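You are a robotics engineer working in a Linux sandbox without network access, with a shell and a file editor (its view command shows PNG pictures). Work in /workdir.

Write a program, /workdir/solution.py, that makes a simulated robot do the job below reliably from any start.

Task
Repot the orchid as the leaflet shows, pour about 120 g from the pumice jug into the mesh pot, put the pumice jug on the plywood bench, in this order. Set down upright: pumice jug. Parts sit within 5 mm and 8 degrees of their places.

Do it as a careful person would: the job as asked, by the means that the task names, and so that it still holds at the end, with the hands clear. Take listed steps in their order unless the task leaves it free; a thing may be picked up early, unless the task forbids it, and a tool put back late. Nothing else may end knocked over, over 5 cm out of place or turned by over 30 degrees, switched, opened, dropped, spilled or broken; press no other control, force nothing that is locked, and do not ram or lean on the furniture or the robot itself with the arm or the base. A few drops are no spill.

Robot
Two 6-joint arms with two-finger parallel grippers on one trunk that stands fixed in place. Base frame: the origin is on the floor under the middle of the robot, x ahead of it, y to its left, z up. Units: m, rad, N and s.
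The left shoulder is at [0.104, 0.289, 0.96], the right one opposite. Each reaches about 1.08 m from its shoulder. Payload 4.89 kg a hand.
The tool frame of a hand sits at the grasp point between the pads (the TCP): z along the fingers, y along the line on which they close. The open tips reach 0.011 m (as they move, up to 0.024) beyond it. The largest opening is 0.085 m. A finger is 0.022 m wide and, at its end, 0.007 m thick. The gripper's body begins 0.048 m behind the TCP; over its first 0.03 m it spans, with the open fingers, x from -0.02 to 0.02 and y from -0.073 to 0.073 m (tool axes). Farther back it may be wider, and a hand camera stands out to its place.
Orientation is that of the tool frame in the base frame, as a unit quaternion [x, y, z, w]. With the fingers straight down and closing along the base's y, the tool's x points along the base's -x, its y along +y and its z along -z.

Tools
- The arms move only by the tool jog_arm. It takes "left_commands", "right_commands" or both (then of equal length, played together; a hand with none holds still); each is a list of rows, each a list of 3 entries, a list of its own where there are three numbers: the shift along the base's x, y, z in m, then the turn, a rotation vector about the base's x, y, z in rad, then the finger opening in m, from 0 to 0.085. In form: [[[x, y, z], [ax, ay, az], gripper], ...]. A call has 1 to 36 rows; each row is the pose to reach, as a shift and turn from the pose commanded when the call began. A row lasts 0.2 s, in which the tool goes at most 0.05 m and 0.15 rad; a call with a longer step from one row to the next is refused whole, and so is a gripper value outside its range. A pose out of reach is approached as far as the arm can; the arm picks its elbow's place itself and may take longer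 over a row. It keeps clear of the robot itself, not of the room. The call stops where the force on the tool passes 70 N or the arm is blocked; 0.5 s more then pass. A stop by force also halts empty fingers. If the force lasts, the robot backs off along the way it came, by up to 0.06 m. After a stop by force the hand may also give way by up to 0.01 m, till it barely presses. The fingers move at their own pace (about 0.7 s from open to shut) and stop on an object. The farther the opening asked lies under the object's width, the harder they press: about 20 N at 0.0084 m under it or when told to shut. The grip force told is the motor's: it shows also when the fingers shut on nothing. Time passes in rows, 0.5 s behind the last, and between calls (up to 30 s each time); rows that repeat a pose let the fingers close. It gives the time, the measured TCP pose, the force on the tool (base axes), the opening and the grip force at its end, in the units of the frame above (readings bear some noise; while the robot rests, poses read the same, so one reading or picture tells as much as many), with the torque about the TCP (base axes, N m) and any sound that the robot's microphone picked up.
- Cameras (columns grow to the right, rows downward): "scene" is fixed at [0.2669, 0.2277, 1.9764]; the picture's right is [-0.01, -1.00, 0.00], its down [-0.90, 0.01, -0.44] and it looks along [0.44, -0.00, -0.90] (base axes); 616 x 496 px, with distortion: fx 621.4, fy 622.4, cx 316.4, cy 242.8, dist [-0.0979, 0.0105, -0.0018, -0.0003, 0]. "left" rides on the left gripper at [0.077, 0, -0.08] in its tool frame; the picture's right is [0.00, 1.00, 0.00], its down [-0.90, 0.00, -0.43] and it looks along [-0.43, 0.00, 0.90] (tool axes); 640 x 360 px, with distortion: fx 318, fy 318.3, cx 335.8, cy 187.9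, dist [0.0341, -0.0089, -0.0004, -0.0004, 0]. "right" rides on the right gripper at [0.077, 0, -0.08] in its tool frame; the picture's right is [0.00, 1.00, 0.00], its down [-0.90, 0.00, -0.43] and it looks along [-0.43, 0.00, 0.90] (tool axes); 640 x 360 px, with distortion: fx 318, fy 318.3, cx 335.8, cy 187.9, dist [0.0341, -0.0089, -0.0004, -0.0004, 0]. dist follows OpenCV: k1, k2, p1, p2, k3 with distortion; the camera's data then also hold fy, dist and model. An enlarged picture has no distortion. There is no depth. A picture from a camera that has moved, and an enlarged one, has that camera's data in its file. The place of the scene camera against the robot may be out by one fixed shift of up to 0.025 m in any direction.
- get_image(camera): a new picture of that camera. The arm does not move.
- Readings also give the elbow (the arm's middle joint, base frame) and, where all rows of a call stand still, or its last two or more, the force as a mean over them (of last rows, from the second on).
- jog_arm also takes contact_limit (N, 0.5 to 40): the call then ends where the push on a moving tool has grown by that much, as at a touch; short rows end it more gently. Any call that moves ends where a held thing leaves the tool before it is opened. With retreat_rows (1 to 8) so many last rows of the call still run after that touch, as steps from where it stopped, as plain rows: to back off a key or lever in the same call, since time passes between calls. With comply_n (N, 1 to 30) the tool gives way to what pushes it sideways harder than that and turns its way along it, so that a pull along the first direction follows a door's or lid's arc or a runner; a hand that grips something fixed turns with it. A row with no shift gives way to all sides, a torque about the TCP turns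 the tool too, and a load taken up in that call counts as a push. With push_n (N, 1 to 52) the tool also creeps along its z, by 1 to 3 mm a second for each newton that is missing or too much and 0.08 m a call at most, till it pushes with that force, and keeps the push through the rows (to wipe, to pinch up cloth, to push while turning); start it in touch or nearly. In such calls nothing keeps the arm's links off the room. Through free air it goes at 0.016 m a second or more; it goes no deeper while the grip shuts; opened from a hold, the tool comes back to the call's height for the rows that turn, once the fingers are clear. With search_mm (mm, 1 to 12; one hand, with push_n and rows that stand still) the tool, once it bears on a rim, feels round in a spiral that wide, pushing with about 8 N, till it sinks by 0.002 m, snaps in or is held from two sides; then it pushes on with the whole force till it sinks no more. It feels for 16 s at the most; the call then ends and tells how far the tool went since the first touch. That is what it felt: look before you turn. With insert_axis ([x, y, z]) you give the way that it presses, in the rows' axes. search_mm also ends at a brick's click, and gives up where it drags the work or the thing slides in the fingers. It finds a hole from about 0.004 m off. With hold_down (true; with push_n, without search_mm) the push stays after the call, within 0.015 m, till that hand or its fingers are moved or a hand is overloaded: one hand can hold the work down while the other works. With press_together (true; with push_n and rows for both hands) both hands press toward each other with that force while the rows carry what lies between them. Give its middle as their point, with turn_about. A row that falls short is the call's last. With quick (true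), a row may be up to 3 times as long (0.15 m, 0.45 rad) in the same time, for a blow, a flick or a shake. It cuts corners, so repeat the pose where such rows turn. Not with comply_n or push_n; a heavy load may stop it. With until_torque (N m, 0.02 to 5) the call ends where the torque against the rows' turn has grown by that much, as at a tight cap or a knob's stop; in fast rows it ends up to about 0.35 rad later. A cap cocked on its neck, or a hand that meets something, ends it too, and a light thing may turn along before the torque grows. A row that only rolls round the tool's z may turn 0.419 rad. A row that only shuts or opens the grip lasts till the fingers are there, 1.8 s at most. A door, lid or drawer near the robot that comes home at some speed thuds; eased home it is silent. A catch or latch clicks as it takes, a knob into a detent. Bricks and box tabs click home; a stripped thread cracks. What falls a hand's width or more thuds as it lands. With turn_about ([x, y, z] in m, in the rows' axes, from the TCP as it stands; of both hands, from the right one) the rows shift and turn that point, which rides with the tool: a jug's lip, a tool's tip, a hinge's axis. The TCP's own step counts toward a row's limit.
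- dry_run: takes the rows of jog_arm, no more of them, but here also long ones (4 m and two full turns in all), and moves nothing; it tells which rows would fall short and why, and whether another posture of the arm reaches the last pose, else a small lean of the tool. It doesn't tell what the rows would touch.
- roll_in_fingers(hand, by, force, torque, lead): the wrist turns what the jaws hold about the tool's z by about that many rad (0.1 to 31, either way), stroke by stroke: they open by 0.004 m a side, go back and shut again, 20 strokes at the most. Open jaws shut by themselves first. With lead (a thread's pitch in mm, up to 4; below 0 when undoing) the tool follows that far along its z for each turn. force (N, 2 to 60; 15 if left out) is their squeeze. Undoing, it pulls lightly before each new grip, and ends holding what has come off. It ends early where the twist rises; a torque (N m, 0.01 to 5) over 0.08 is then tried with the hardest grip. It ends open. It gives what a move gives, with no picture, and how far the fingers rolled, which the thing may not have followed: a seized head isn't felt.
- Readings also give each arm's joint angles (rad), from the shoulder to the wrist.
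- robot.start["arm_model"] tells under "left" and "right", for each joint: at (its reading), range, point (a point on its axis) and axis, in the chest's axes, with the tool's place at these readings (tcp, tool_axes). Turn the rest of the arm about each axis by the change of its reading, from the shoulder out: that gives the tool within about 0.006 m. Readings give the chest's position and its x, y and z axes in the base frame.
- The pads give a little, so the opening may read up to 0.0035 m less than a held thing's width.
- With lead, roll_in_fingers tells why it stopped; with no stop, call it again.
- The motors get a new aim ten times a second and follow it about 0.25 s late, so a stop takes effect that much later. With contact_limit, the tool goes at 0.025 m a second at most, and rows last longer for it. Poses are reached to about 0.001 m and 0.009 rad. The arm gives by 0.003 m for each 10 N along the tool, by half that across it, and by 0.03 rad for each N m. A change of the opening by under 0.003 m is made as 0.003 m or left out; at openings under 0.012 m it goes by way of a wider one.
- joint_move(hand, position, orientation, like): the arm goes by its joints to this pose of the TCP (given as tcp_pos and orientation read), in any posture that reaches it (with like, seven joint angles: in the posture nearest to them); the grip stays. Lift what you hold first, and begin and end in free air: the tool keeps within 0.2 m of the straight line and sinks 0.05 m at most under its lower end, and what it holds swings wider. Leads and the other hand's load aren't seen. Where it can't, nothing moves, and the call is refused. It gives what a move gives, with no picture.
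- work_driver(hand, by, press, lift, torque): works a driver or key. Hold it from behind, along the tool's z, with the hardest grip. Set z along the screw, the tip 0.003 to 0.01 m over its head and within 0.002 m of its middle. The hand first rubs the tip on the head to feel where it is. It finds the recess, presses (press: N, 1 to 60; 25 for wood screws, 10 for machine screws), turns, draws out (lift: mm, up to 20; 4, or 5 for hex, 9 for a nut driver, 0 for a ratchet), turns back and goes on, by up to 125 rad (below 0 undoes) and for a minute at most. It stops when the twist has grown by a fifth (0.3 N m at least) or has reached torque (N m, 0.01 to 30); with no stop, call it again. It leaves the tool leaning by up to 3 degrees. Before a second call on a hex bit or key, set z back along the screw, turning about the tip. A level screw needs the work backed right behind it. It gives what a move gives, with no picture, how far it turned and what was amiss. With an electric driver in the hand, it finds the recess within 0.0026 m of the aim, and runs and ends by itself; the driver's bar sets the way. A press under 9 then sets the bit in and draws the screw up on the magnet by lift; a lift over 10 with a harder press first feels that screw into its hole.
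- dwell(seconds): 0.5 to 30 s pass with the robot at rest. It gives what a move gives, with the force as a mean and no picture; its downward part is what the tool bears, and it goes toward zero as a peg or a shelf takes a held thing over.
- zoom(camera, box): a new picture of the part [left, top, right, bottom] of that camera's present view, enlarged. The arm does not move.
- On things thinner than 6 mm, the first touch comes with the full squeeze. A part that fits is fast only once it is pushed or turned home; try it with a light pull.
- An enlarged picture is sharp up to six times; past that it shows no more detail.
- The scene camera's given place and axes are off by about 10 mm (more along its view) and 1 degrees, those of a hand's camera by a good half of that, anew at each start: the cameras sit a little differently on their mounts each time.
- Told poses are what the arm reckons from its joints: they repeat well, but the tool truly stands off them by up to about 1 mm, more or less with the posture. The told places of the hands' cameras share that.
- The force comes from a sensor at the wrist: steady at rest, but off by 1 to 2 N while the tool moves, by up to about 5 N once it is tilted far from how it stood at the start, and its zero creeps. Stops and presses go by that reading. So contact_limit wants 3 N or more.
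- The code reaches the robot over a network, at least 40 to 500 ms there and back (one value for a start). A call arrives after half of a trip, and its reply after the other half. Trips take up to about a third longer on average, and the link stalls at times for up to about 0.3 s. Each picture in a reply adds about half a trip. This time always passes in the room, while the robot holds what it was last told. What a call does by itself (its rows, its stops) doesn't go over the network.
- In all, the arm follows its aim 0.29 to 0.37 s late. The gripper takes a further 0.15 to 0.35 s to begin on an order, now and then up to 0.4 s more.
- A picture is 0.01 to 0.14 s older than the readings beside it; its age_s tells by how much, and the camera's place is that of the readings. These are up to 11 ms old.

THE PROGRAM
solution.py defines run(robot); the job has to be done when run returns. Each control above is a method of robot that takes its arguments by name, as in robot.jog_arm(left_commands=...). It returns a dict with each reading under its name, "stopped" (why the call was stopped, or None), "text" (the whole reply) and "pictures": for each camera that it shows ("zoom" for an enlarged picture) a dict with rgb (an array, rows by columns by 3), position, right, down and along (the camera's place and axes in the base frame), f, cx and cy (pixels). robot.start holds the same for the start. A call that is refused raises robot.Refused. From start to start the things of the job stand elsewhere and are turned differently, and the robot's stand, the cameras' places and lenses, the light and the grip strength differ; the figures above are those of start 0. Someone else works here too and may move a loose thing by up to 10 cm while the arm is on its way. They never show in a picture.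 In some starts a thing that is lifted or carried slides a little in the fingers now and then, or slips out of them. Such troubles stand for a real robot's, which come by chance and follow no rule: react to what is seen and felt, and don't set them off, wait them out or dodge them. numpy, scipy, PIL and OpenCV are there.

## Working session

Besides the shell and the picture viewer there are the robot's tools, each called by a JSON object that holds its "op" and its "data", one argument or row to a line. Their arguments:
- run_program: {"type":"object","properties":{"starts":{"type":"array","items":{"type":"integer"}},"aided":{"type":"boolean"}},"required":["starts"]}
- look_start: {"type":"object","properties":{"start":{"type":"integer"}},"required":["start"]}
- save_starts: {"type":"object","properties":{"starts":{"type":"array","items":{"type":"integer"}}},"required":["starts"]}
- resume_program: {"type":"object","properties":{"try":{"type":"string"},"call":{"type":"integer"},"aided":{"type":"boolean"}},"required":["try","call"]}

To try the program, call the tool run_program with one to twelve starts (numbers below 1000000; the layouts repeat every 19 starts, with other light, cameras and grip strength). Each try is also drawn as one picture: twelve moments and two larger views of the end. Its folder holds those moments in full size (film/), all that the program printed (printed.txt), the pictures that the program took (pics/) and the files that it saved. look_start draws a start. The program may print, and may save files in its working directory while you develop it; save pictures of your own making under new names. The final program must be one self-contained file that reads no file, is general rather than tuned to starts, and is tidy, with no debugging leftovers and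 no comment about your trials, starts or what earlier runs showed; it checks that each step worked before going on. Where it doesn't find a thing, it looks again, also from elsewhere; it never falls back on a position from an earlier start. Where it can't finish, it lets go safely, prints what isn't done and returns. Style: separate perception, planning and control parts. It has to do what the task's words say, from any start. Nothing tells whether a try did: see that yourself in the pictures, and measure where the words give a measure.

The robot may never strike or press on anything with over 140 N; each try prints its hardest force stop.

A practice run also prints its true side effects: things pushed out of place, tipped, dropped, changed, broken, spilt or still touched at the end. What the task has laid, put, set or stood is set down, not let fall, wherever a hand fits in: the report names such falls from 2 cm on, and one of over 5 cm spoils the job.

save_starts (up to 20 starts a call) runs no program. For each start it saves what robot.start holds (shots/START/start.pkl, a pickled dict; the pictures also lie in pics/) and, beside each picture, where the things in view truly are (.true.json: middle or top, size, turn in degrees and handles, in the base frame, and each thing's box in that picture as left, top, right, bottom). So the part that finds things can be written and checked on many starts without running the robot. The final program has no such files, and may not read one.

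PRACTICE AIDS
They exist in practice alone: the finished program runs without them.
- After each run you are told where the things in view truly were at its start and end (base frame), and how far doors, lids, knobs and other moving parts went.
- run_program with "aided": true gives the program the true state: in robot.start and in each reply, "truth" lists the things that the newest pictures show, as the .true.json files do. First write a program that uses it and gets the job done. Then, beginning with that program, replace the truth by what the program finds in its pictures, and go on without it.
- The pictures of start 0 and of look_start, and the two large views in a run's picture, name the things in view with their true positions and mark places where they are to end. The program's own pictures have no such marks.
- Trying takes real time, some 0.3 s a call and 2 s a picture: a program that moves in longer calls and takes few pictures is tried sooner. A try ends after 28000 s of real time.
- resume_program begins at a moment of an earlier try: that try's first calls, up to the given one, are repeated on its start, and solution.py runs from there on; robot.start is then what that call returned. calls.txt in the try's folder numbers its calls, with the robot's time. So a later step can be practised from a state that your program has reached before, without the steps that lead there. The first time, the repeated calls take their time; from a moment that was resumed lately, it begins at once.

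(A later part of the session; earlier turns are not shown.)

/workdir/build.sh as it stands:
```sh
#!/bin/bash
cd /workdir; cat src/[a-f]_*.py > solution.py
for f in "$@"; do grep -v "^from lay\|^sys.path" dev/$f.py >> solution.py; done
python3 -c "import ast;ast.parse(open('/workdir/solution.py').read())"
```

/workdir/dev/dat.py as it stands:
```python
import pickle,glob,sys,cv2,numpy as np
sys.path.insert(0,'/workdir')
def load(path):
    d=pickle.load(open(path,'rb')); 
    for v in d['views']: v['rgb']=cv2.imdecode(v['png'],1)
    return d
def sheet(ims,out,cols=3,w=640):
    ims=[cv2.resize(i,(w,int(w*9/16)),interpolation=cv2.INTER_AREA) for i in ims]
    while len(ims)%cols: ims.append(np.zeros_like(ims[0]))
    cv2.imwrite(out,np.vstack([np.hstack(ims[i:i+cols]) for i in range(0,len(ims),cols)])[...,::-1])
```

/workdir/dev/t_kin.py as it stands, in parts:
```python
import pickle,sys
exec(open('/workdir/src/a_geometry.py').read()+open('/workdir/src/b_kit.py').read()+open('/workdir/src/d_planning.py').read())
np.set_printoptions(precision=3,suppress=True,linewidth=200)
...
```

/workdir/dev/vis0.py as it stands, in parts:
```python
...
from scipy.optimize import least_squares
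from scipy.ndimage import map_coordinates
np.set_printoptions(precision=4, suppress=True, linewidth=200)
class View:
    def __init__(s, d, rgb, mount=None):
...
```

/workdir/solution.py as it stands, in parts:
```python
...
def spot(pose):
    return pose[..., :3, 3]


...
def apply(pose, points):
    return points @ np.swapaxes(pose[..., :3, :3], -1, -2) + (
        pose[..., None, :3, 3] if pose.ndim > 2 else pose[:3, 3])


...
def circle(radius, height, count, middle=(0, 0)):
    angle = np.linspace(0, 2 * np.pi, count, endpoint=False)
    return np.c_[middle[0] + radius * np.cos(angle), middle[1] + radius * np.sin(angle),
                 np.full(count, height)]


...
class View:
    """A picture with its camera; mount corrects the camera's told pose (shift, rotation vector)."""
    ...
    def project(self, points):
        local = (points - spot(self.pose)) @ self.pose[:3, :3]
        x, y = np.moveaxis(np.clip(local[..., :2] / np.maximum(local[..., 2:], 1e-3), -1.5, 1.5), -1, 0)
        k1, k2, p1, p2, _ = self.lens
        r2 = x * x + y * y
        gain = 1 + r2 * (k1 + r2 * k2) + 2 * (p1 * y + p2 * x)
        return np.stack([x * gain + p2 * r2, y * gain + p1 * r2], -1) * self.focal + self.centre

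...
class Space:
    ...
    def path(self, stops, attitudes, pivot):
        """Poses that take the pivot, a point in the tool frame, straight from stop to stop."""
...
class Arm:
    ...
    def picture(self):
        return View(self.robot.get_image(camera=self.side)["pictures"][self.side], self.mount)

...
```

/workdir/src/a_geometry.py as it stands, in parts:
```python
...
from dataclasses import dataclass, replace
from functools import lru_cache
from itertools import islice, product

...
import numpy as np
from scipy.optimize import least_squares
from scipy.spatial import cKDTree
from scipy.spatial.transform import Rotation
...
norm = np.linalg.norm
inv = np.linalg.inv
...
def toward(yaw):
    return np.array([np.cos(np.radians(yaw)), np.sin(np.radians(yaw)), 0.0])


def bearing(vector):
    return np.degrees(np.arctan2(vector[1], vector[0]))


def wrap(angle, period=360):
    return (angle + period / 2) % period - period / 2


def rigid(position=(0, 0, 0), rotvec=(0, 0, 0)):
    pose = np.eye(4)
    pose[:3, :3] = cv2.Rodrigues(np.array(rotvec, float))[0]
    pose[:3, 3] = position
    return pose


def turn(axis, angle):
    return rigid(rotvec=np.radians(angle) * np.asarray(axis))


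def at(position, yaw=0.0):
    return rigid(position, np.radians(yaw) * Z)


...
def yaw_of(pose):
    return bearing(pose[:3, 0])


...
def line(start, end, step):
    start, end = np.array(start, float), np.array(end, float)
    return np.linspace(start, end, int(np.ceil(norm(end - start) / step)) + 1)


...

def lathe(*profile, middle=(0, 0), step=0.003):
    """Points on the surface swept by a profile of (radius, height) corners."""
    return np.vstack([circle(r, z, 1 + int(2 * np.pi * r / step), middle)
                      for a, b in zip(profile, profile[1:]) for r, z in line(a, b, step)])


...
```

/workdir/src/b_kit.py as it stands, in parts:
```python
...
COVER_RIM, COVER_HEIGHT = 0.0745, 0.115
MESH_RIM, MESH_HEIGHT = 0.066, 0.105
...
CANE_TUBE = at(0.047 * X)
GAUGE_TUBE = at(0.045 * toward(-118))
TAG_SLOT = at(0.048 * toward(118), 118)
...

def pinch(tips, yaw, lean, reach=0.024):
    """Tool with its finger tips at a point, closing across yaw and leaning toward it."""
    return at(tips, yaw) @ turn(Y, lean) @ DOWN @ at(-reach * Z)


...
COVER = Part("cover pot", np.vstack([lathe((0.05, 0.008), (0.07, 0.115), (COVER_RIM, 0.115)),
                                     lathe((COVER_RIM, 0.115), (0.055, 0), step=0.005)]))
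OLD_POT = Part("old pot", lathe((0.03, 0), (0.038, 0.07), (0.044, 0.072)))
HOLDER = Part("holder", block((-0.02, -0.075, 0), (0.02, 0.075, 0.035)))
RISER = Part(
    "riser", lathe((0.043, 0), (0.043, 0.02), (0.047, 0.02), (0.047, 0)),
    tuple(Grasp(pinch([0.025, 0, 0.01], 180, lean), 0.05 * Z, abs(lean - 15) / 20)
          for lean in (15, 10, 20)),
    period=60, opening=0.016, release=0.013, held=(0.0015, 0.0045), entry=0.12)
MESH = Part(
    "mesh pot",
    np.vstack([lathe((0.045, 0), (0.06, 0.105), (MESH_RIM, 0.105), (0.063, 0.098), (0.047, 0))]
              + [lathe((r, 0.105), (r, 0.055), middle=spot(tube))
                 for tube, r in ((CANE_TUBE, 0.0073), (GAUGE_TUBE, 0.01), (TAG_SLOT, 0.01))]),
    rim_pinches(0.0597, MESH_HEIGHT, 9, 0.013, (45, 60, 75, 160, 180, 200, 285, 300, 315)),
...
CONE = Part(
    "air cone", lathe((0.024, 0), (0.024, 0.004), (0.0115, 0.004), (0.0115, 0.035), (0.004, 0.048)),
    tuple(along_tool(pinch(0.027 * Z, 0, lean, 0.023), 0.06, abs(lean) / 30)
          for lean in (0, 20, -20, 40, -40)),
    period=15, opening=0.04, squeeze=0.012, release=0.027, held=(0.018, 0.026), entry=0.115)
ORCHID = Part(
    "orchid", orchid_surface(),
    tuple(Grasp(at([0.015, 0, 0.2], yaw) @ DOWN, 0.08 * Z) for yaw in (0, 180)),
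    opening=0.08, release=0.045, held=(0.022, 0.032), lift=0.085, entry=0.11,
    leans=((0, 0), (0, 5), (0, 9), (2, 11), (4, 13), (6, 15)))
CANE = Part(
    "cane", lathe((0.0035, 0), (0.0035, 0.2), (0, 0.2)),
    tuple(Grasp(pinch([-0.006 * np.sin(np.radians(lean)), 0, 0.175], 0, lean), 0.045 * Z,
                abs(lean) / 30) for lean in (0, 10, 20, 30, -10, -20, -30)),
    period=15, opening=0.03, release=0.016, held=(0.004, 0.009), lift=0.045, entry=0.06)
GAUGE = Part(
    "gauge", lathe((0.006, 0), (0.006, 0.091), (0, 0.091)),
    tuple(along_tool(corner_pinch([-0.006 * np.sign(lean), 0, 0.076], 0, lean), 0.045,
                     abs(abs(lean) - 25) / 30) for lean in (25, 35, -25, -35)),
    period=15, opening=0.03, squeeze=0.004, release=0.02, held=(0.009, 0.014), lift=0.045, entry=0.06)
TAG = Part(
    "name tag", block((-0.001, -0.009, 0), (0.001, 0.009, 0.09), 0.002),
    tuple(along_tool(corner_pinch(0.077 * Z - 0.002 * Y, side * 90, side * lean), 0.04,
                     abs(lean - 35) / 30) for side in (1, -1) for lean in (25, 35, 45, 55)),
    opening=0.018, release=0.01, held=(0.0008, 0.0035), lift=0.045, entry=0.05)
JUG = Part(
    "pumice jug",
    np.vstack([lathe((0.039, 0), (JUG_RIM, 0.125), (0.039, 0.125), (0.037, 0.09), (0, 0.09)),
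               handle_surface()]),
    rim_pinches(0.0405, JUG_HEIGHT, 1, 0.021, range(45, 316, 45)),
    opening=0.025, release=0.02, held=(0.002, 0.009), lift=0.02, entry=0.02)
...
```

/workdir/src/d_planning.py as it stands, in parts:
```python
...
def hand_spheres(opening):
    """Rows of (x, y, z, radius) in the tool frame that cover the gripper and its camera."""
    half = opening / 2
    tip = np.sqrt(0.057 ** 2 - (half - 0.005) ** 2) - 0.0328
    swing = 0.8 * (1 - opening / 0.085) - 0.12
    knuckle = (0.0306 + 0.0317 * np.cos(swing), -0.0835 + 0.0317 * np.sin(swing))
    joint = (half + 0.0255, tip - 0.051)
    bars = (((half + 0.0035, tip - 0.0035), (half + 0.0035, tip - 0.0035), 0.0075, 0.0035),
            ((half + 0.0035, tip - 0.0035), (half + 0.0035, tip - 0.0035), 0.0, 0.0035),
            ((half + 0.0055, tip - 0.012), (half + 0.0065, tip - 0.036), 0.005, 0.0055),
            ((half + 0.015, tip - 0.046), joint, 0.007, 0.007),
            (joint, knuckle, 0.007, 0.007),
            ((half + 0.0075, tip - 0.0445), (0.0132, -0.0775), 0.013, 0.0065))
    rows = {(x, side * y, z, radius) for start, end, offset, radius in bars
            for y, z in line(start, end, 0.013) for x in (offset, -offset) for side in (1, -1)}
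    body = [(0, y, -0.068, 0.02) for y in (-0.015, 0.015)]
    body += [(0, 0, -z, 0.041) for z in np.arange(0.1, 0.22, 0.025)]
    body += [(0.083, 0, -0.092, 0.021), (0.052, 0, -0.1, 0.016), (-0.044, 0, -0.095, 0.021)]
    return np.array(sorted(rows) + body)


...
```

```bash
cd /workdir; cat >> dev/dat.py <<'E'
def mkview(S,v,mount,*more):
    T=v['told']
    return S.View(dict(rgb=v['rgb'],position=T[:3,3],right=T[:3,0],down=T[:3,1],along=T[:3,2],f=v['focal'][0],fy=v['focal'][1],cx=v['centre'][0],cy=v['centre'][1],dist=v['lens']),mount,*more)
RUNS=['runs/029_start117','runs/031_start100']+sorted(glob.glob('runs/032_*'))
E
cat > /tmp/c.py <<'E'
import sys; sys.path[:0]=['/workdir','/workdir/dev']
from dat import *
import solution as S
from solution import *
np.set_printoptions(precision=2,suppress=True,linewidth=220)
for r in RUNS:
    d=load(r+'/d001_survey_all.pkl'); W=d['places']; V=[mkview(S,v,np.zeros(6)) for v in d['views']]
    C=spot(W['cover pot']); out=[]
    pr={'wood':circle(0.2,0,60)+C+[-0.05,0,0],'blue':circle(0.045,0.115,20)+C,'mesh':apply(W['mesh pot'],circle(0.05,0.105,20)),'jug':apply(W['pumice jug'],circle(0.015,0.07,20)),'cone':apply(W['air cone'],circle(0.008,0.01,20)),'leaflet':circle(0.05,0.08,30)+C+[0.25,0,0]}
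    for n,P in pr.items():
        c=[]
        for v in V:
            uv=v.project(P).round().astype(int); ok=(uv>=0).all(1)&(uv<[640,360]).all(1); c+=list(v.rgb[uv[ok,1],uv[ok,0]])
        c=np.log(np.array(c,float)+5); out.append(f"{n} {np.median(c[:,1]-c[:,0]):5.2f} {np.median(c[:,2]-c[:,1]):5.2f} {np.exp(np.median(c[:,1])):3.0f}")
    print(r[-3:],' | '.join(out))
E
python3 /tmp/c.py
```

```text
117 wood -0.13 -0.20 177 | blue  0.59  0.45  78 | mesh -0.04  0.00  81 | jug -0.04 -0.02 143 | cone  0.43 -0.50  77 | leaflet -0.06 -0.04 202
100 wood -0.13 -0.21 154 | blue  0.60  0.44  68 | mesh -0.06 -0.03  67 | jug -0.04 -0.04 126 | cone  0.32 -0.51  84 | leaflet -0.04 -0.03 171
101 wood -0.21 -0.28 119 | blue  0.52  0.38  51 | mesh -0.14 -0.11  39 | jug -0.11 -0.10 114 | cone  0.32 -0.59  57 | leaflet -0.11 -0.10 147
102 wood -0.17 -0.28 172 | blue  0.57  0.38  68 | mesh -0.08 -0.09  79 | jug -0.07 -0.09 126 | cone  0.28 -0.36  92 | leaflet -0.09 -0.10 176
103 wood -0.13 -0.25 165 | blue  0.62  0.40  69 | mesh -0.06 -0.12  59 | jug -0.03 -0.07 112 | cone  0.35 -0.55  75 | leaflet -0.04 -0.08 181
104 wood -0.13 -0.27 177 | blue  0.57  0.38  73 | mesh -0.08 -0.10  67 | jug -0.05 -0.10 127 | cone  0.36 -0.58  79 | leaflet -0.05 -0.09 202
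105 wood -0.17 -0.28 168 | blue  0.54  0.36  75 | mesh -0.15 -0.24  57 | jug -0.07 -0.10 135 | cone  0.34 -0.57  95 | leaflet -0.08 -0.11 122
106 wood -0.14 -0.30 144 | blue  0.56  0.34  58 | mesh -0.11 -0.17  45 | jug -0.05 -0.13 124 | cone  0.33 -0.65  72 | leaflet -0.06 -0.13 158
108 wood -0.12 -0.26 176 | blue  0.60  0.39  76 | mesh -0.06 -0.12  72 | jug -0.03 -0.11 131 | cone  0.37 -0.55 100 | leaflet -0.03 -0.08 166
109 wood -0.14 -0.26 139 | blue  0.57  0.39  64 | mesh -0.06 -0.09  51 | jug -0.04 -0.08 119 | cone  0.33 -0.52  97 | leaflet -0.04 -0.08 151
110 wood -0.17 -0.27 131 | blue  0.57  0.40  62 | mesh -0.09 -0.10  48 | jug -0.06 -0.06 120 | cone  0.21 -0.48  63 | leaflet -0.07 -0.07  77
111 wood -0.17 -0.33 154 | blue  0.57  0.34  69 | mesh -0.12 -0.21  47 | jug -0.06 -0.12 143 | cone  0.25 -0.61  98 | leaflet -0.07 -0.13 160
114 wood -0.13 -0.25 158 | blue  0.61  0.41  65 | mesh -0.06 -0.07  36 | jug -0.04 -0.08 120 | cone  0.33 -0.52  73 | leaflet -0.03 -0.06 101
```

```bash
cd /workdir; python3 - <<'E'
s=open('src/a_geometry.py').read()
s=s.replace("from functools import lru_cache\n","from functools import cached_property, lru_cache\n")
s=s.replace("from scipy.optimize import least_squares\n","from scipy.ndimage import map_coordinates\nfrom scipy.optimize import least_squares\n")
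s=s.replace('''def lathe(''','''def dashes(points):
    """Short strokes, as pairs of points, along the line through the points."""
    middles = (points[1:] + points[:-1]) / 2
    return np.stack([middles, middles + np.diff(points, axis=0) / 100], 1)


def ring(radius, height, count, middle=(0, 0)):
    points = circle(radius, height, count, middle)
    return np.stack([points, points + (np.roll(points, -1, 0) - np.roll(points, 1, 0)) / 100], 1)


def chain(*corners, step=0.005):
    return np.vstack([dashes(line(a, b, step)) for a, b in zip(corners, corners[1:])])


def lathe(''')
s=s.replace('''def turn(axis, angle):''','''def rigids(changes):
    """Poses from rows of a shift and a rotation vector."""
    poses = np.tile(np.eye(4), (len(changes), 1, 1))
    poses[:, :3, :3] = Rotation.from_rotvec(changes[:, 3:]).as_matrix()
    poses[:, :3, 3] = changes[:, :3]
    return poses


def turn(axis, angle):''')
open('src/a_geometry.py','w').write(s)
s=open('src/d_planning.py').read()
s=s.replace("    tip = np.sqrt(0.057 ** 2 - (half - 0.005) ** 2) - 0.0328\n","    tip = finger_tip(opening)\n")
open('src/d_planning.py','w').write(s)
s=open('src/b_kit.py').read()
s=s.replace('''def pinch(tips''','''def finger_tip(opening):
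    """How far the finger tips reach beyond the TCP."""
    return np.sqrt(0.057 ** 2 - (opening / 2 - 0.005) ** 2) - 0.0328


def pinch(tips''',1)
open('src/b_kit.py','w').write(s)
E
cat > src/c_perception.py <<'E'


# ======================================================================================
# Perception
# ======================================================================================

@dataclass(frozen=True)
class Looks:
    marks: tuple                          # rows of a colour, whether it shows (1 or -1) and where
    edges: np.ndarray = None              # sharp edges, as dashes
    rods: tuple = ()                      # round shafts: radius, lower and upper end


def slot_edges(across, along):
    corners = [(across, along, 0), (-across, along, 0), (-across, -along, 0), (across, -along, 0)]
    return chain(*apply(TAG_SLOT @ at(MESH_HEIGHT * Z), np.array(corners + corners[:1])))


def disc(radius, height):
    return np.vstack([circle(radius, height, 10), circle(radius / 2, height, 5)])


LOOKS = {
    COVER: Looks((("blue", 1, circle(0.072, 0.115, 24)), ("blue", -1, circle(0.083, 0.115, 12))),
                 ring(COVER_RIM, COVER_HEIGHT, 80)),
    RISER: Looks((("grey", 1, np.vstack([circle(0.045, 0.02, 18), circle(0.003, 0.02, 6)])),
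                  ("wood", 1, np.vstack([circle(0.06, 0.02, 12), circle(0.03, 0.02, 13)]))),
                 np.vstack([ring(0.047, 0.02, 36), ring(0.043, 0.02, 36), ring(0.008, 0.02, 6)]
                           + [apply(turn(Z, spoke), chain((0.012, y, 0.02), (0.04, y, 0.02), step=0.007))
                              for spoke in range(0, 360, 60) for y in (0.0015, -0.0015)])),
    MESH: Looks((("dark", 1, disc(0.052, 0.105)), ("dark", -1, circle(0.078, 0.105, 14)),
                 ("blue", -1, disc(0.05, 0.105))),
                np.vstack([ring(MESH_RIM, 0.105, 44), ring(0.0597, 0.105, 28),
                           slot_edges(0.0045, 0.0135), slot_edges(0.0025, 0.011)]
                          + [ring(radius, 0.105, 12, spot(tube)) for tube, radius in (
                              (CANE_TUBE, 0.0073), (CANE_TUBE, 0.0048),
                              (GAUGE_TUBE, 0.0098), (GAUGE_TUBE, 0.0075))])),
}


def plays(spread=0.0, rise=0.0, tilt=0.0, yaw=0.0):
    """How far a pose may be off: its shift and turn along and about the three axes."""
    return np.array([spread, spread, rise, *np.radians([tilt, tilt, yaw])])


class Camera:
    """What is learnt about a camera: the error of its mount, and the colour that wood has in it."""

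    def __init__(self):
        self.mount, self.wood = np.eye(4), np.log([190.0, 162.0, 125.0])


class View:
    """A picture, with the corners of the fingers that may show in it."""

    def __init__(self, picture, camera, fingers=()):
        self.camera, self.fingers, self.maps = camera, fingers, {}
        self.light = np.log(np.float32(picture["rgb"]) + 8)
        self.size = np.array(self.light.shape[1::-1])
        self.told = rigid(picture["position"], Rotation.from_matrix(
            np.column_stack([picture[axis] for axis in ("right", "down", "along")])).as_rotvec())
        self.focal = np.array([picture["f"], picture.get("fy", picture["f"])])
        self.centre = np.array([picture["cx"], picture["cy"]])
        self.lens = picture.get("dist", np.zeros(5))

    @property
    def pose(self):
        return self.told @ self.camera.mount

    def project(self, points):
        pose = self.pose
        local = (points - spot(pose)) @ pose[:3, :3]
        x, y = np.moveaxis(np.clip(local[..., :2] / np.maximum(local[..., 2:], 1e-3), -1.5, 1.5), -1, 0)
        k1, k2, p1, p2, _ = self.lens
        r2 = x * x + y * y
        gain = 1 + r2 * (k1 + r2 * k2) + 2 * (p1 * y + p2 * x)
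        return np.stack([x * gain + p2 * r2, y * gain + p1 * r2], -1) * self.focal + self.centre

    def scale(self, points):
        """Pixels to the metre at the points."""
        return self.focal[0] / np.maximum(apply(inv(self.pose), points)[..., 2], 0.02)

    @cached_property
    def clear(self):
        """One where the picture shows something other than the fingers."""
        mask = np.pad(np.ones(self.size[::-1] - 6, np.float32), 3)
        for corners in self.fingers:
            cv2.fillConvexPoly(mask, cv2.convexHull(np.int32(self.project(corners))), 0)
        return mask

    def colour(self, name, blur):
        """From 1 where the picture has that colour to -1 where it has not."""
        if (name, blur) not in self.maps:
            red, green, blue = cv2.split(cv2.GaussianBlur(self.light, (0, 0), 0.7) - np.float32(self.camera.wood))
            warm, verdant, bright = red - blue, green - red, (red + green + blue) / 3
            margins = {"wood": (warm + 0.11, 0.4 - warm, 0.08 - verdant, verdant + 0.15, bright + 1.2),
                       "grey": (-0.15 - warm, warm + 0.45, 0.2 - verdant, (bright + 0.9) / 4),
                       "dark": ((-0.5 - bright) / 4,),
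                       "blue": (-0.6 - warm, blue - green - 0.3),
                       "green": (verdant - 0.19, green - blue + 0.08),
                       "yellow": (green - blue - 0.45, 0.12 - verdant, verdant + 0.2)}[name]
            shown = np.clip(np.min(margins, 0) / 0.04, -1, 1) * self.clear
            self.maps[name, blur] = cv2.GaussianBlur(shown, (0, 0), blur)
        return self.maps[name, blur]

    def grain(self, blur):
        """The direction across edges as a complex number of twice its angle, near 1 for clear ones."""
        if blur not in self.maps:
            smooth = cv2.GaussianBlur(self.light, (0, 0), max(0.7, blur / 2))
            slope = cv2.Sobel(smooth, cv2.CV_32F, 1, 0) + 1j * cv2.Sobel(smooth, cv2.CV_32F, 0, 1)
            grain = (slope ** 2).sum(-1)
            grain *= self.clear / (np.sqrt(abs(grain)) + 1e-6) / (np.sqrt(abs(grain)) + 0.4 / blur ** 0.5)
            self.maps[blur] = cv2.GaussianBlur(grain.real, (0, 0), blur) + 1j * cv2.GaussianBlur(grain.imag, (0, 0), blur)
        return self.maps[blur]

    def trace(self, strokes, reach):
        """Where the picture's edges pass the strokes: pixels, their normals, and which were found."""
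        start, end = np.moveaxis(self.project(strokes), 1, 0)
        along = (end - start) / np.maximum(norm(end - start, axis=1, keepdims=True), 1e-9)
        across = along[:, ::-1] * [1, -1]
        reach = max(1.5, reach * np.median(self.scale(strokes[:, 0])))
        ways = np.arange(-reach - 1, reach + 1.1, 0.5)
        pixels = (start + ways[:, None, None] * across) + np.arange(-2, 3)[:, None, None, None] * along
        smooth = cv2.GaussianBlur(self.light, (0, 0), 0.7)
        profile = np.mean([cv2.remap(smooth, np.float32(band), None, cv2.INTER_CUBIC) for band in pixels], 0)
        step = norm(profile[2:] - profile[:-2], axis=-1)
        peak, each = step[1:-1].argmax(0) + 1, np.arange(len(strokes))
        before, top, after = step[peak - 1, each], step[peak, each], step[peak + 1, each]
        way = ways[peak + 1] + 0.25 * (before - after) / np.minimum(before - 2 * top + after, -1e-6)
        found = (top > np.maximum(np.maximum(before, after), 0.03)) & (pick(self.clear, start) > 0.5)
        return start + way[:, None] * across, across, found


def pick(image, pixels):
    """The image's values at the pixels, and zero outside it."""
    return map_coordinates(image, [pixels[..., 1], pixels[..., 0]], order=1)


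def outline(looks, pose, view):
    """The edges that a thing shows to a view, as strokes in its own frame."""
    eye = apply(inv(pose), spot(view.pose))
    strokes = [] if looks.edges is None else [looks.edges]
    for (radius, low, high), side in product(looks.rods, (1, -1)):
        flank = radius * toward(bearing(eye) + side * np.degrees(np.arccos(radius / max(norm(eye[:2]), radius))))
        strokes.append(chain(flank + low * Z, flank + high * Z, step=(high - low) / 20))
    return np.vstack(strokes)


def blur_for(view, pose, width):
    return float(2 ** np.round(np.log2(max(0.7, width * view.scale(spot(pose)))) * 2) ** 0.5) if False else float(
        np.sqrt(2) ** np.round(2 * np.log2(max(0.7, width * view.scale(spot(pose))))))


def colour_score(looks, views, poses, width):
    """How well the colours agree with a thing at each pose, from -1 to 1."""
    return np.mean([sign * pick(view.colour(name, blur_for(view, poses[len(poses) // 2], width)),
                                view.project(apply(poses, points))).mean(-1)
                    for view in views for name, sign, points in looks.marks], 0)


def edge_score(looks, views, poses, width):
    """How well the pictures' edges agree with a thing at each pose, from -1 to 1."""
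    scores = []
    for view in views:
        strokes = outline(looks, poses[0], view)
        start, end = (view.project(apply(poses, strokes[:, k])) for k in (0, 1))
        along = (end - start) @ [1, 1j] + 1e-9
        grain = pick(view.grain(blur_for(view, poses[0], width)), start)
        scores.append(-(grain * (along.conj() / abs(along)) ** 2).real.mean(-1))
    return np.mean(scores, 0)


def match(looks, views, poses, width):
    score = colour_score(looks, views, poses, width)
    return score if looks.edges is None else score / 4 + edge_score(looks, views, poses, width)


def misses(view, strokes, traced):
    """How far the strokes lie from the edges that were traced for them, in units of the noise."""
    pixels, across, found = traced
    noise = np.maximum(0.3, 0.0003 * view.scale(strokes[:, 0]))
    return (np.sum((view.project(strokes[:, 0]) - pixels) * across, 1) / noise)[found]


def fit(part, views, guess, play, pivot=np.eye(4)):
    """A thing's pose near the guess, and the share of its features that the views bear out.

    The play counts in the frame of the pivot, which is given in the frame of the thing."""
    looks, random = LOOKS[part], np.random.default_rng(0)
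    posed = lambda changes: guess @ pivot @ rigids(changes * play) @ inv(pivot)
    best = np.zeros((1, 6))
    for shrink, width in ((1, 0.002), (0.5, 0.002), (0.3, 0.0014), (0.15, 0.001), (0.08, 0.0007), (0.04, 0.0007)):
        tries = np.vstack([best, random.choice(best, 500) + shrink * random.normal(size=(500, 6))])
        scores = match(looks, views, posed(tries), width) - 0.002 * np.sum(tries ** 2, 1)
        best = tries[np.argsort(-scores)[:20]]
    change = best[0]
    if looks.edges is None:
        pose = posed(best[:5].mean(0, keepdims=True))[0]
        return pose, colour_score(looks, views, pose[None], 0.001)[0]
    for reach in (0.0012, 0.0008):
        pose = posed(change[None])[0]
        shapes = [outline(looks, pose, view) for view in views]
        traces = [view.trace(apply(pose, shape), reach) for view, shape in zip(views, shapes)]

        def errors(change):
            pose = posed(change[None])[0]
            return np.concatenate([misses(view, apply(pose, shape), traced)
                                   for view, shape, traced in zip(views, shapes, traces)])

        def costs(change):
            error = errors(change)
            return np.r_[np.sign(error) * np.sqrt(np.log1p(error ** 2) * 30 / max(len(error), 1)), change]

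        change = least_squares(costs, change, diff_step=None, xtol=1e-3, ftol=1e-3).x
    pose = posed(change[None])[0]
    shown = sum(pick(view.clear, view.project(apply(pose, shape[:, 0]))).sum() for view, shape in zip(views, shapes))
    return pose, np.sum(abs(errors(change)) < 1.5) / max(shown, 20)
E
cat > dev/pt.py <<'E'
import sys,time; sys.path[:0]=['/workdir','/workdir/dev']
from dat import *
import solution as S
from solution import *
np.set_printoptions(precision=1,suppress=True,linewidth=220)
PARTS={p.name:p for p in (COVER,OLD_POT,HOLDER,RISER,MESH,CONE,ORCHID,CANE,GAUGE,TAG,JUG)}
def finger_corners(tool,w):
    h,tip=w/2,finger_tip(w)
    c=np.array([(x,y,z) for x in (-0.013,0.013) for y,z in ((h-0.001,tip+0.001),(h+0.009,tip+0.001),(h+0.018,tip-0.02),(h+0.036,tip-0.05),(h-0.001,tip-0.06))])
    return [apply(tool,c),apply(tool,c*[1,-1,1])]
def views(d,cam):
    # tool from told camera
    out=[]
    for v in d['views']:
        tool=v['told']@inv(cam.nom) if hasattr(cam,'nom') else d['tool']
        out.append(mkview(S,v,cam,finger_corners(tool,d['width'] if d['kind'] not in('survey','calib') else 0.085)))
    return out
def newcam(r):
    d=load(r+'/d001_survey_all.pkl'); cam=Camera(); cam.nom=inv(d['tool'])@d['views'][-1]['told']; return cam,d
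def draw(v,part,pose,k=1):
    im=np.uint8(np.clip(np.exp(v.light)-8,0,255)*(0.6+0.4*v.clear[...,None])); im=cv2.resize(im,None,fx=k,fy=k,interpolation=cv2.INTER_CUBIC); L=LOOKS[part]
    dot=lambda p,c:cv2.circle(im,tuple(np.int32((p+0.5)*k*8-4)),10,c,-1,cv2.LINE_AA,3)
    for name,sign,P in L.marks:
        for p in v.project(apply(pose,P)): dot(p,(0,255,255) if sign>0 else (255,0,255))
    if L.edges is not None:
        for p in v.project(apply(pose,outline(L,pose,v)[:,0])): dot(p,(255,0,0))
    return im
E
./build.sh world0; cat > /tmp/c.py <<'E'
import sys; sys.path[:0]=['/workdir','/workdir/dev']
from pt import *
ims=[]
for r in RUNS[:3]:
    cam,d=newcam(r); V=views(d,cam)
    L=np.vstack([v.light[v.colour('wood',1.0)>0.5] for v in V]); print(np.exp(np.median(L,0))); cam.wood=np.median(L,0); V=views(d,cam)
    for v in V:
        im=np.zeros((360,640,3),np.uint8)
        for n,c in (('dark',(60,0,60)),('wood',(150,100,50)),('grey',(200,200,200)),('blue',(0,0,255)),('green',(0,255,0)),('yellow',(255,255,0))): im[v.colour(n,0.7)>0]=c
        ims.append(im)
sheet(ims,'pics/t.png',4,480)
E
python3 /tmp/c.py
```

```text
[214. 184. 146.]
[198. 171. 134.]
[174. 141. 104.]
```

View /workdir/pics/t.png

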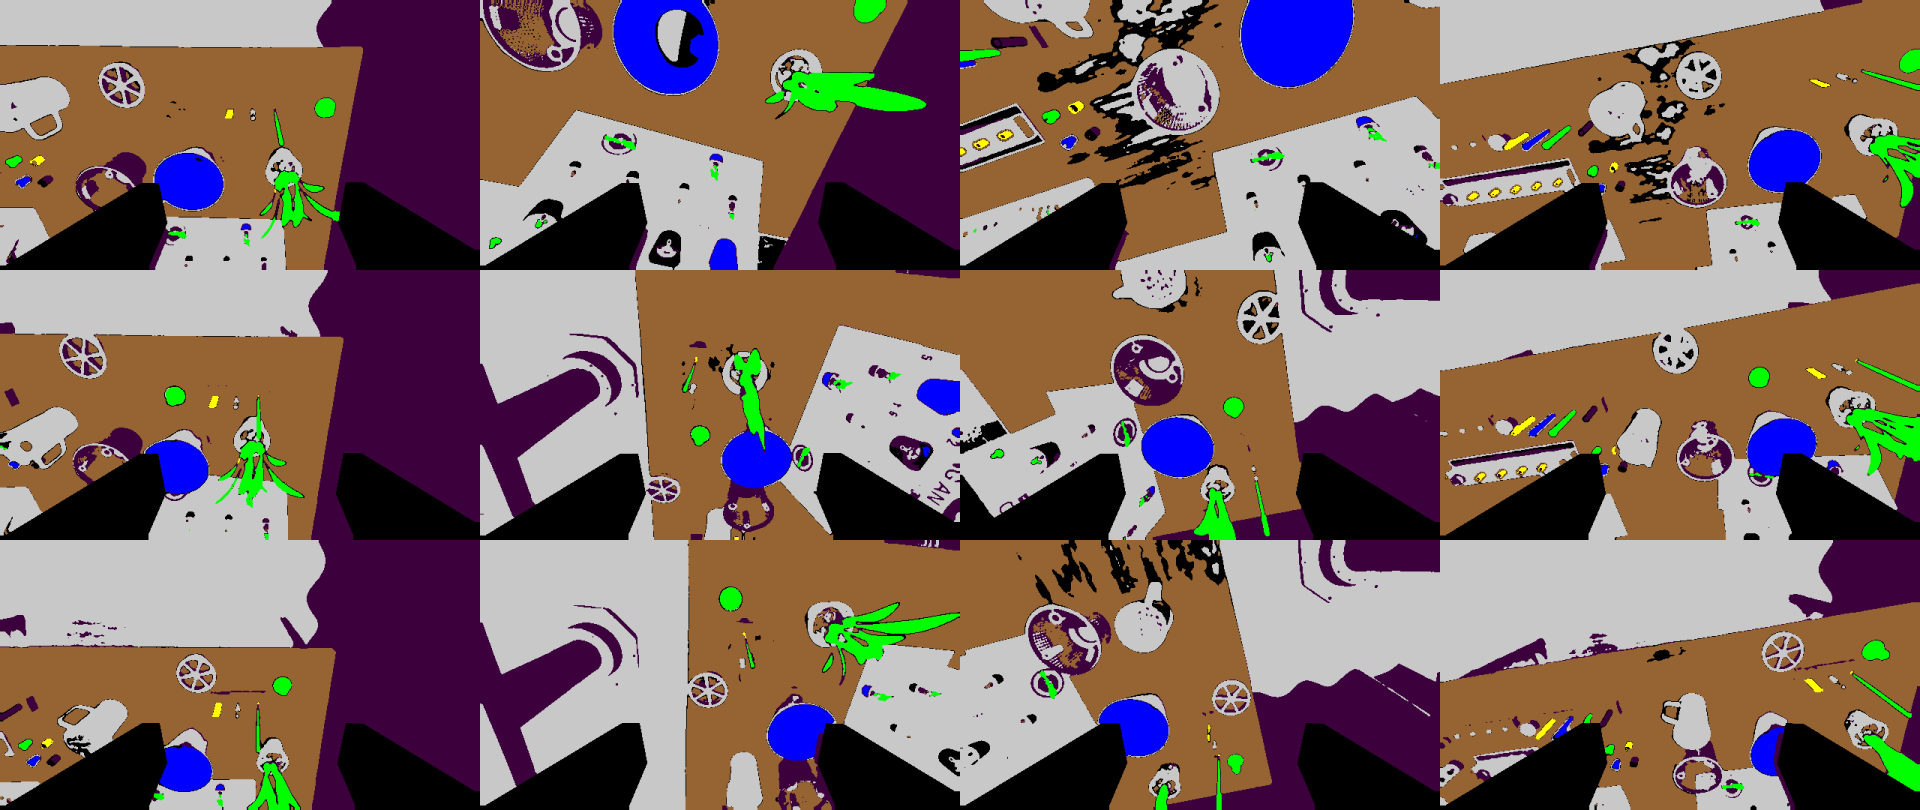

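```bash
cd /workdir; cat >> src/c_perception.py <<'E'


def find(part, views, height, near=None):
    """The likeliest pose of a thing that stands anywhere on the bench, and its support."""
    looks, step = LOOKS[part], 0.006
    grid = np.stack(np.meshgrid(np.arange(0.36, 1.14, step), np.arange(-0.3, 0.7, step), [height]), -1).reshape(-1, 3)
    scores = colour_score(looks, views, rigids(np.c_[grid, 0 * grid]), 0.004)
    found = []
    for _ in range(3):
        place = grid[scores.argmax()]
        scores[norm(grid - place, axis=1) < 0.025] = -1
        pose = fit(part, views, at(place), plays(0.008))[0]
        turns = np.array([pose @ turn(Z, angle) for angle in range(0, part.period, 2)])
        pose, support = fit(part, views, turns[match(looks, views, turns, 0.001).argmax()], plays(0.003, yaw=4))
        found.append((match(looks, views, pose[None], 0.001)[0], pose, support))
    return max(found, key=lambda row: row[0])


def calibrate(camera, sightings, places):
    """Corrects the camera's mount from views of rims; gives the height of the bench."""
    parts = list(dict.fromkeys(part for part, _ in sightings))
    tops = {part: part.surface[:, 2].max() * Z for part in parts}
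    for play in (plays(0.008, 0.006, yaw=3), plays(0.002, 0.002, yaw=2)):
        seen = []
        for part, view in sightings:
            pose, support = fit(part, [view], places[part], play)
            if support > 0.5:
                seen.append((parts.index(part), view.told, apply(inv(view.pose) @ pose, tops[part])))

        def errors(values):
            mount, middles = rigid(values[:3], values[3:6]), values[6:].reshape(-1, 3)
            pairs = [(apply(inv(told @ mount), middles[k]), local) for k, told, local in seen]
            return np.r_[np.ravel([(*(a[:2] / a[2] - b[:2] / b[2]) / 0.001, (a[2] / b[2] - 1) / 0.01)
                                   for a, b in pairs]), values[:6] / 0.02]

        start = np.r_[np.zeros(6), np.ravel([apply(places[part], tops[part]) for part in parts])]
        o = least_squares(errors, start, loss="soft_l1", x_scale=0.001)
        values = o.x
        camera.mount = rigid(values[:3], values[3:6])
        places = {part: at(middle - tops[part], yaw_of(places[part]))
                  for part, middle in zip(parts, values[6:].reshape(-1, 3))}
    return places, len(seen), np.median(abs(o.fun)), values[:6]
E
./build.sh world0; cat > /tmp/c.py <<'E'
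import sys; sys.path[:0]=['/workdir','/workdir/dev']
from pt import *
cal={}
for r in RUNS:
    t=time.time(); cam,d=newcam(r); V=views(d,cam)
    cam.wood=np.median(np.vstack([v.light[v.colour('wood',1.0)>0.5] for v in V]),0); V=views(d,cam); W={}; o=[]
    for p in (COVER,RISER,MESH):
        sc,P,su=find(p,V,0.74); T=d['places'][p.name]; W[p]=P; o.append(f"{p.name[:4]} {(spot(P)-spot(T))[:2]*1000} {wrap(yaw_of(P)-yaw_of(T),p.period) if p is not COVER else 0:.0f} {sc:.2f} {su:.2f}")
    c=load(r+'/d002_calib_all.pkl'); sg=[(PARTS[n],v) for n,v in zip(c['parts'],views(c,cam))]+[(p,v) for p in W for v in V]
    t1=time.time()-t; W,n,res,m=calibrate(cam,sg,W)
    print(r[-3:],' | '.join(o),'%.0fs %.0fs'%(t1,time.time()-t)); print('     ',n,'%.2f'%res,m*1000,[((spot(P)-spot(d['places'][p.name]))*1000) for p,P in W.items()])
    cal[r]=(cam.mount,cam.wood)
pickle.dump(cal,open('/tmp/cal.pkl','wb'))
E
python3 /tmp/c.py
```

```text
Traceback (most recent call last):
  File "/tmp/c.py", line 8, in <module>
    sc,P,su=find(p,V,0.74); T=d['places'][p.name]; W[p]=P; o.append(f"{p.name[:4]} {(spot(P)-spot(T))[:2]*1000} {wrap(yaw_of(P)-yaw_of(T),p.period) if p is not COVER else 0:.0f} {sc:.2f} {su:.2f}")
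            ~~~~^^^^^^^^^^
  File "/workdir/solution.py", line 503, in find
    scores = colour_score(looks, views, rigids(np.c_[grid, 0 * grid]), 0.004)
  File "/workdir/solution.py", line 437, in colour_score
    for view in views for name, sign, points in looks.marks], 0)
                                                ^^^^^^^^^^^
AttributeError: 'tuple' object has no attribute 'marks'
```

```bash
cd /workdir; sed -i 's/LOOKS/SIDES/g' src/f_job.py; ./build.sh world0; python3 /tmp/c.py
```

```text
117 cove [6.6 1.5] 0 0.78 0.28 | rise [ 6.  -1.2] 0 0.39 0.42 | mesh [ 6.9 -2. ] -1 0.58 0.28 7s 11s
      14 0.28 [-4.1 -2.3  3.9  8.1  7.4  2.2] [array([0.4, 0.4, 0.6]), array([0.3, 0.4, 0.4]), array([ 0.9, -0.2,  0.8])]
100 cove [-1.4 -2.3] 0 0.63 0.30 | rise [-3.6 -4.5] 0 0.47 0.28 | mesh [-0.6 -3.9] -3 0.51 0.29 8s 12s
      16 0.34 [ 1.2 -2.7  6.8 -6.3  8.8 -1.7] [array([0.3, 0.5, 0. ]), array([ 0.3,  0.4, -0.3]), array([0.1, 1.7, 0.3])]
101 cove [ 0.1 -4.3] 0 0.56 0.30 | rise [ 0.2 -6. ] -0 0.65 0.29 | mesh [ 2.7 -5.2] 3 0.36 0.28 7s 11s
      12 0.25 [ 1.9 -1.2  1.7 -1.3  7.   1.4] [array([ 0.5, -0.3, -0.1]), array([ 0.3, -0.8, -0.4]), array([ 1.4, -0.1, -0.8])]
102 cove [11.4  1.9] 0 0.61 0.24 | rise [10.2  3.7] -0 0.51 0.28 | mesh [10.7  1.9] -1 0.45 0.25 7s 10s
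      13 0.28 [-0.3 -2.2  2.3 15.4 -7.5 -4.3] [array([ 0.1, -0.2,  0.6]), array([-0.4, -0.1,  0.6]), array([ 1. ,  0.2, -0. ])]
103 cove [1.2 0.7] 0 0.83 0.26 | rise [5.2 3.4] 0 0.67 0.32 | mesh [1.9 3.9] 2 0.68 0.28 6s 10s
      16 0.29 [ 3.  -1.  -9.3 -1.2 -2.4  1.9] [array([ 0.4,  1.5, -0.3]), array([0.5, 1.3, 0.2]), array([0.8, 0.2, 1.2])]
104 cove [ 4.7 -2.8] 0 0.68 0.27 | rise [-2.8  3.1] -1 0.58 0.23 | mesh [2.8 1.6] 1 0.37 0.26 7s 10s
      15 0.38 [-7.2 -0.6 14.3  3.3  5.   1.2] [array([0.8, 0.4, 0. ]), array([-0.1,  0.5,  0.4]), array([-0.1,  0.9,  1.6])]
105 cove [-2.2  0.1] 0 0.72 0.20 | rise [-6.4 -2.1] 1 0.55 0.28 | mesh [-5.2  0.4] -0 0.46 0.24 6s 10s
      13 0.26 [ 0.8  3.9  3.  -5.4  1.6  5.6] [array([ 0.3, -0.7,  0. ]), array([ 0.6, -0.8,  0.3]), array([ 1.3, -0.7,  0.7])]
106 cove [-5.9 -0. ] 0 0.51 0.22 | rise [-1.9  5.2] -1 0.54 0.20 | mesh [-5.   5.3] -127 0.45 0.18 6s 9s
      12 0.26 [ -0.    4.  -15.8   0.9  -0.8   0.1] [array([-0.1, -0.7, -0.1]), array([-0.4, -0.4,  0. ]), array([-5. ,  5.3,  0. ])]
108 cove [-4.   6.7] 0 0.52 0.10 | rise [-13.9   3.5] 2 0.37 0.18 | mesh [-10.7  -0.3] 1 0.42 0.22 7s 10s
      13 0.31 [-2.9  4.4 10.5 -9.9 -0.3 -4.2] [array([-0.9,  0. ,  0.4]), array([-1.1,  0.2,  0.8]), array([-0.4,  0.2, -0.2])]
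109 cove [-12.8  -6.3] 0 0.39 0.19 | rise [-11.7   2.3] -1 0.36 0.17 | mesh [-9.4 -9.2] -1 0.33 0.20 7s 10s
      10 0.10 [ -0.1   2.3  -6.7 -16.2  -0.2  -2.1] [array([ 0.4, -0.8, -0.5]), array([ 0.1, -1.3, -0.5]), array([-9.4, -9.2,  0. ])]
110 cove [ -5.6 -10.3] 0 0.43 0.27 | rise [ -4.7 -14. ] -0 0.35 0.22 | mesh [-8.9 -8.3] -40 0.32 0.21 7s 11s
      15 0.24 [ 5.7  1.  -6.4 -4.2 10.8  2.5] [array([-0. ,  0.5, -0.1]), array([ 0.5,  0.2, -0.2]), array([1.1, 0. , 0.1])]
111 cove [-5.4 -0.7] 0 0.70 0.22 | rise [-7.3 -4.3] 0 0.55 0.27 | mesh [-6.2 -3.7] -2 0.52 0.32 7s 11s
      16 0.43 [ 1.8  1.3  5.8 -5.5  6.8  8. ] [array([-0.7,  1.1, -0.9]), array([-1.5,  0.5, -1.1]), array([-2.1,  0.4,  1.2])]
114 cove [ 9.8 -1.6] 0 0.51 0.26 | rise [ 5.2 -2.4] -0 0.49 0.30 | mesh [-196.6  442.9] -27 0.15 0.14 7s 10s
      11 0.21 [ 2.6 -3.7 -0.   6.7 -0.3  3.3] [array([-0.9,  0.9, -1.2]), array([-0.4,  0.6, -1.6]), array([-196.6,  442.9,    0. ])]
```

```bash
cd /workdir; wc -l src/*; cat > /tmp/d.py <<'E'
import sys; sys.path[:0]=['/workdir','/workdir/dev']
from pt import *
cal=pickle.load(open('/tmp/cal.pkl','rb')); ims=[]
for r in ('runs/032_start114','runs/032_start106'):
    cam,d=newcam(r); cam.mount,cam.wood=cal[r]; V=views(d,cam)
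    for v in V: ims.append(draw(v,MESH,d['places']['mesh pot']))
    P=d['places']['mesh pot']; print([(n,s,[round(float(s*pick(v.colour(n,2.0),v.project(apply(P,pts))).mean()),2) for v in V]) for n,s,pts in LOOKS[MESH].marks])
sheet(ims,'pics/t.png',4,480)
E
python3 /tmp/d.py
```

```text
  139 src/a_geometry.py
  140 src/b_kit.py
  259 src/c_perception.py
  294 src/d_planning.py
   60 src/e_control.py
  171 src/f_job.py
 1063 total
[('dark', 1, [0.0, -0.0, 0.76, 0.43]), ('dark', -1, [0.01, 0.12, 0.61, 0.11]), ('blue', -1, [-0.0, 0.0, 1.0, 0.56])]
[('dark', 1, [0.2, 0.69, 0.7, 0.74]), ('dark', -1, [0.2, 0.57, 0.96, 0.44]), ('blue', -1, [0.28, 1.0, 1.0, 1.0])]
```

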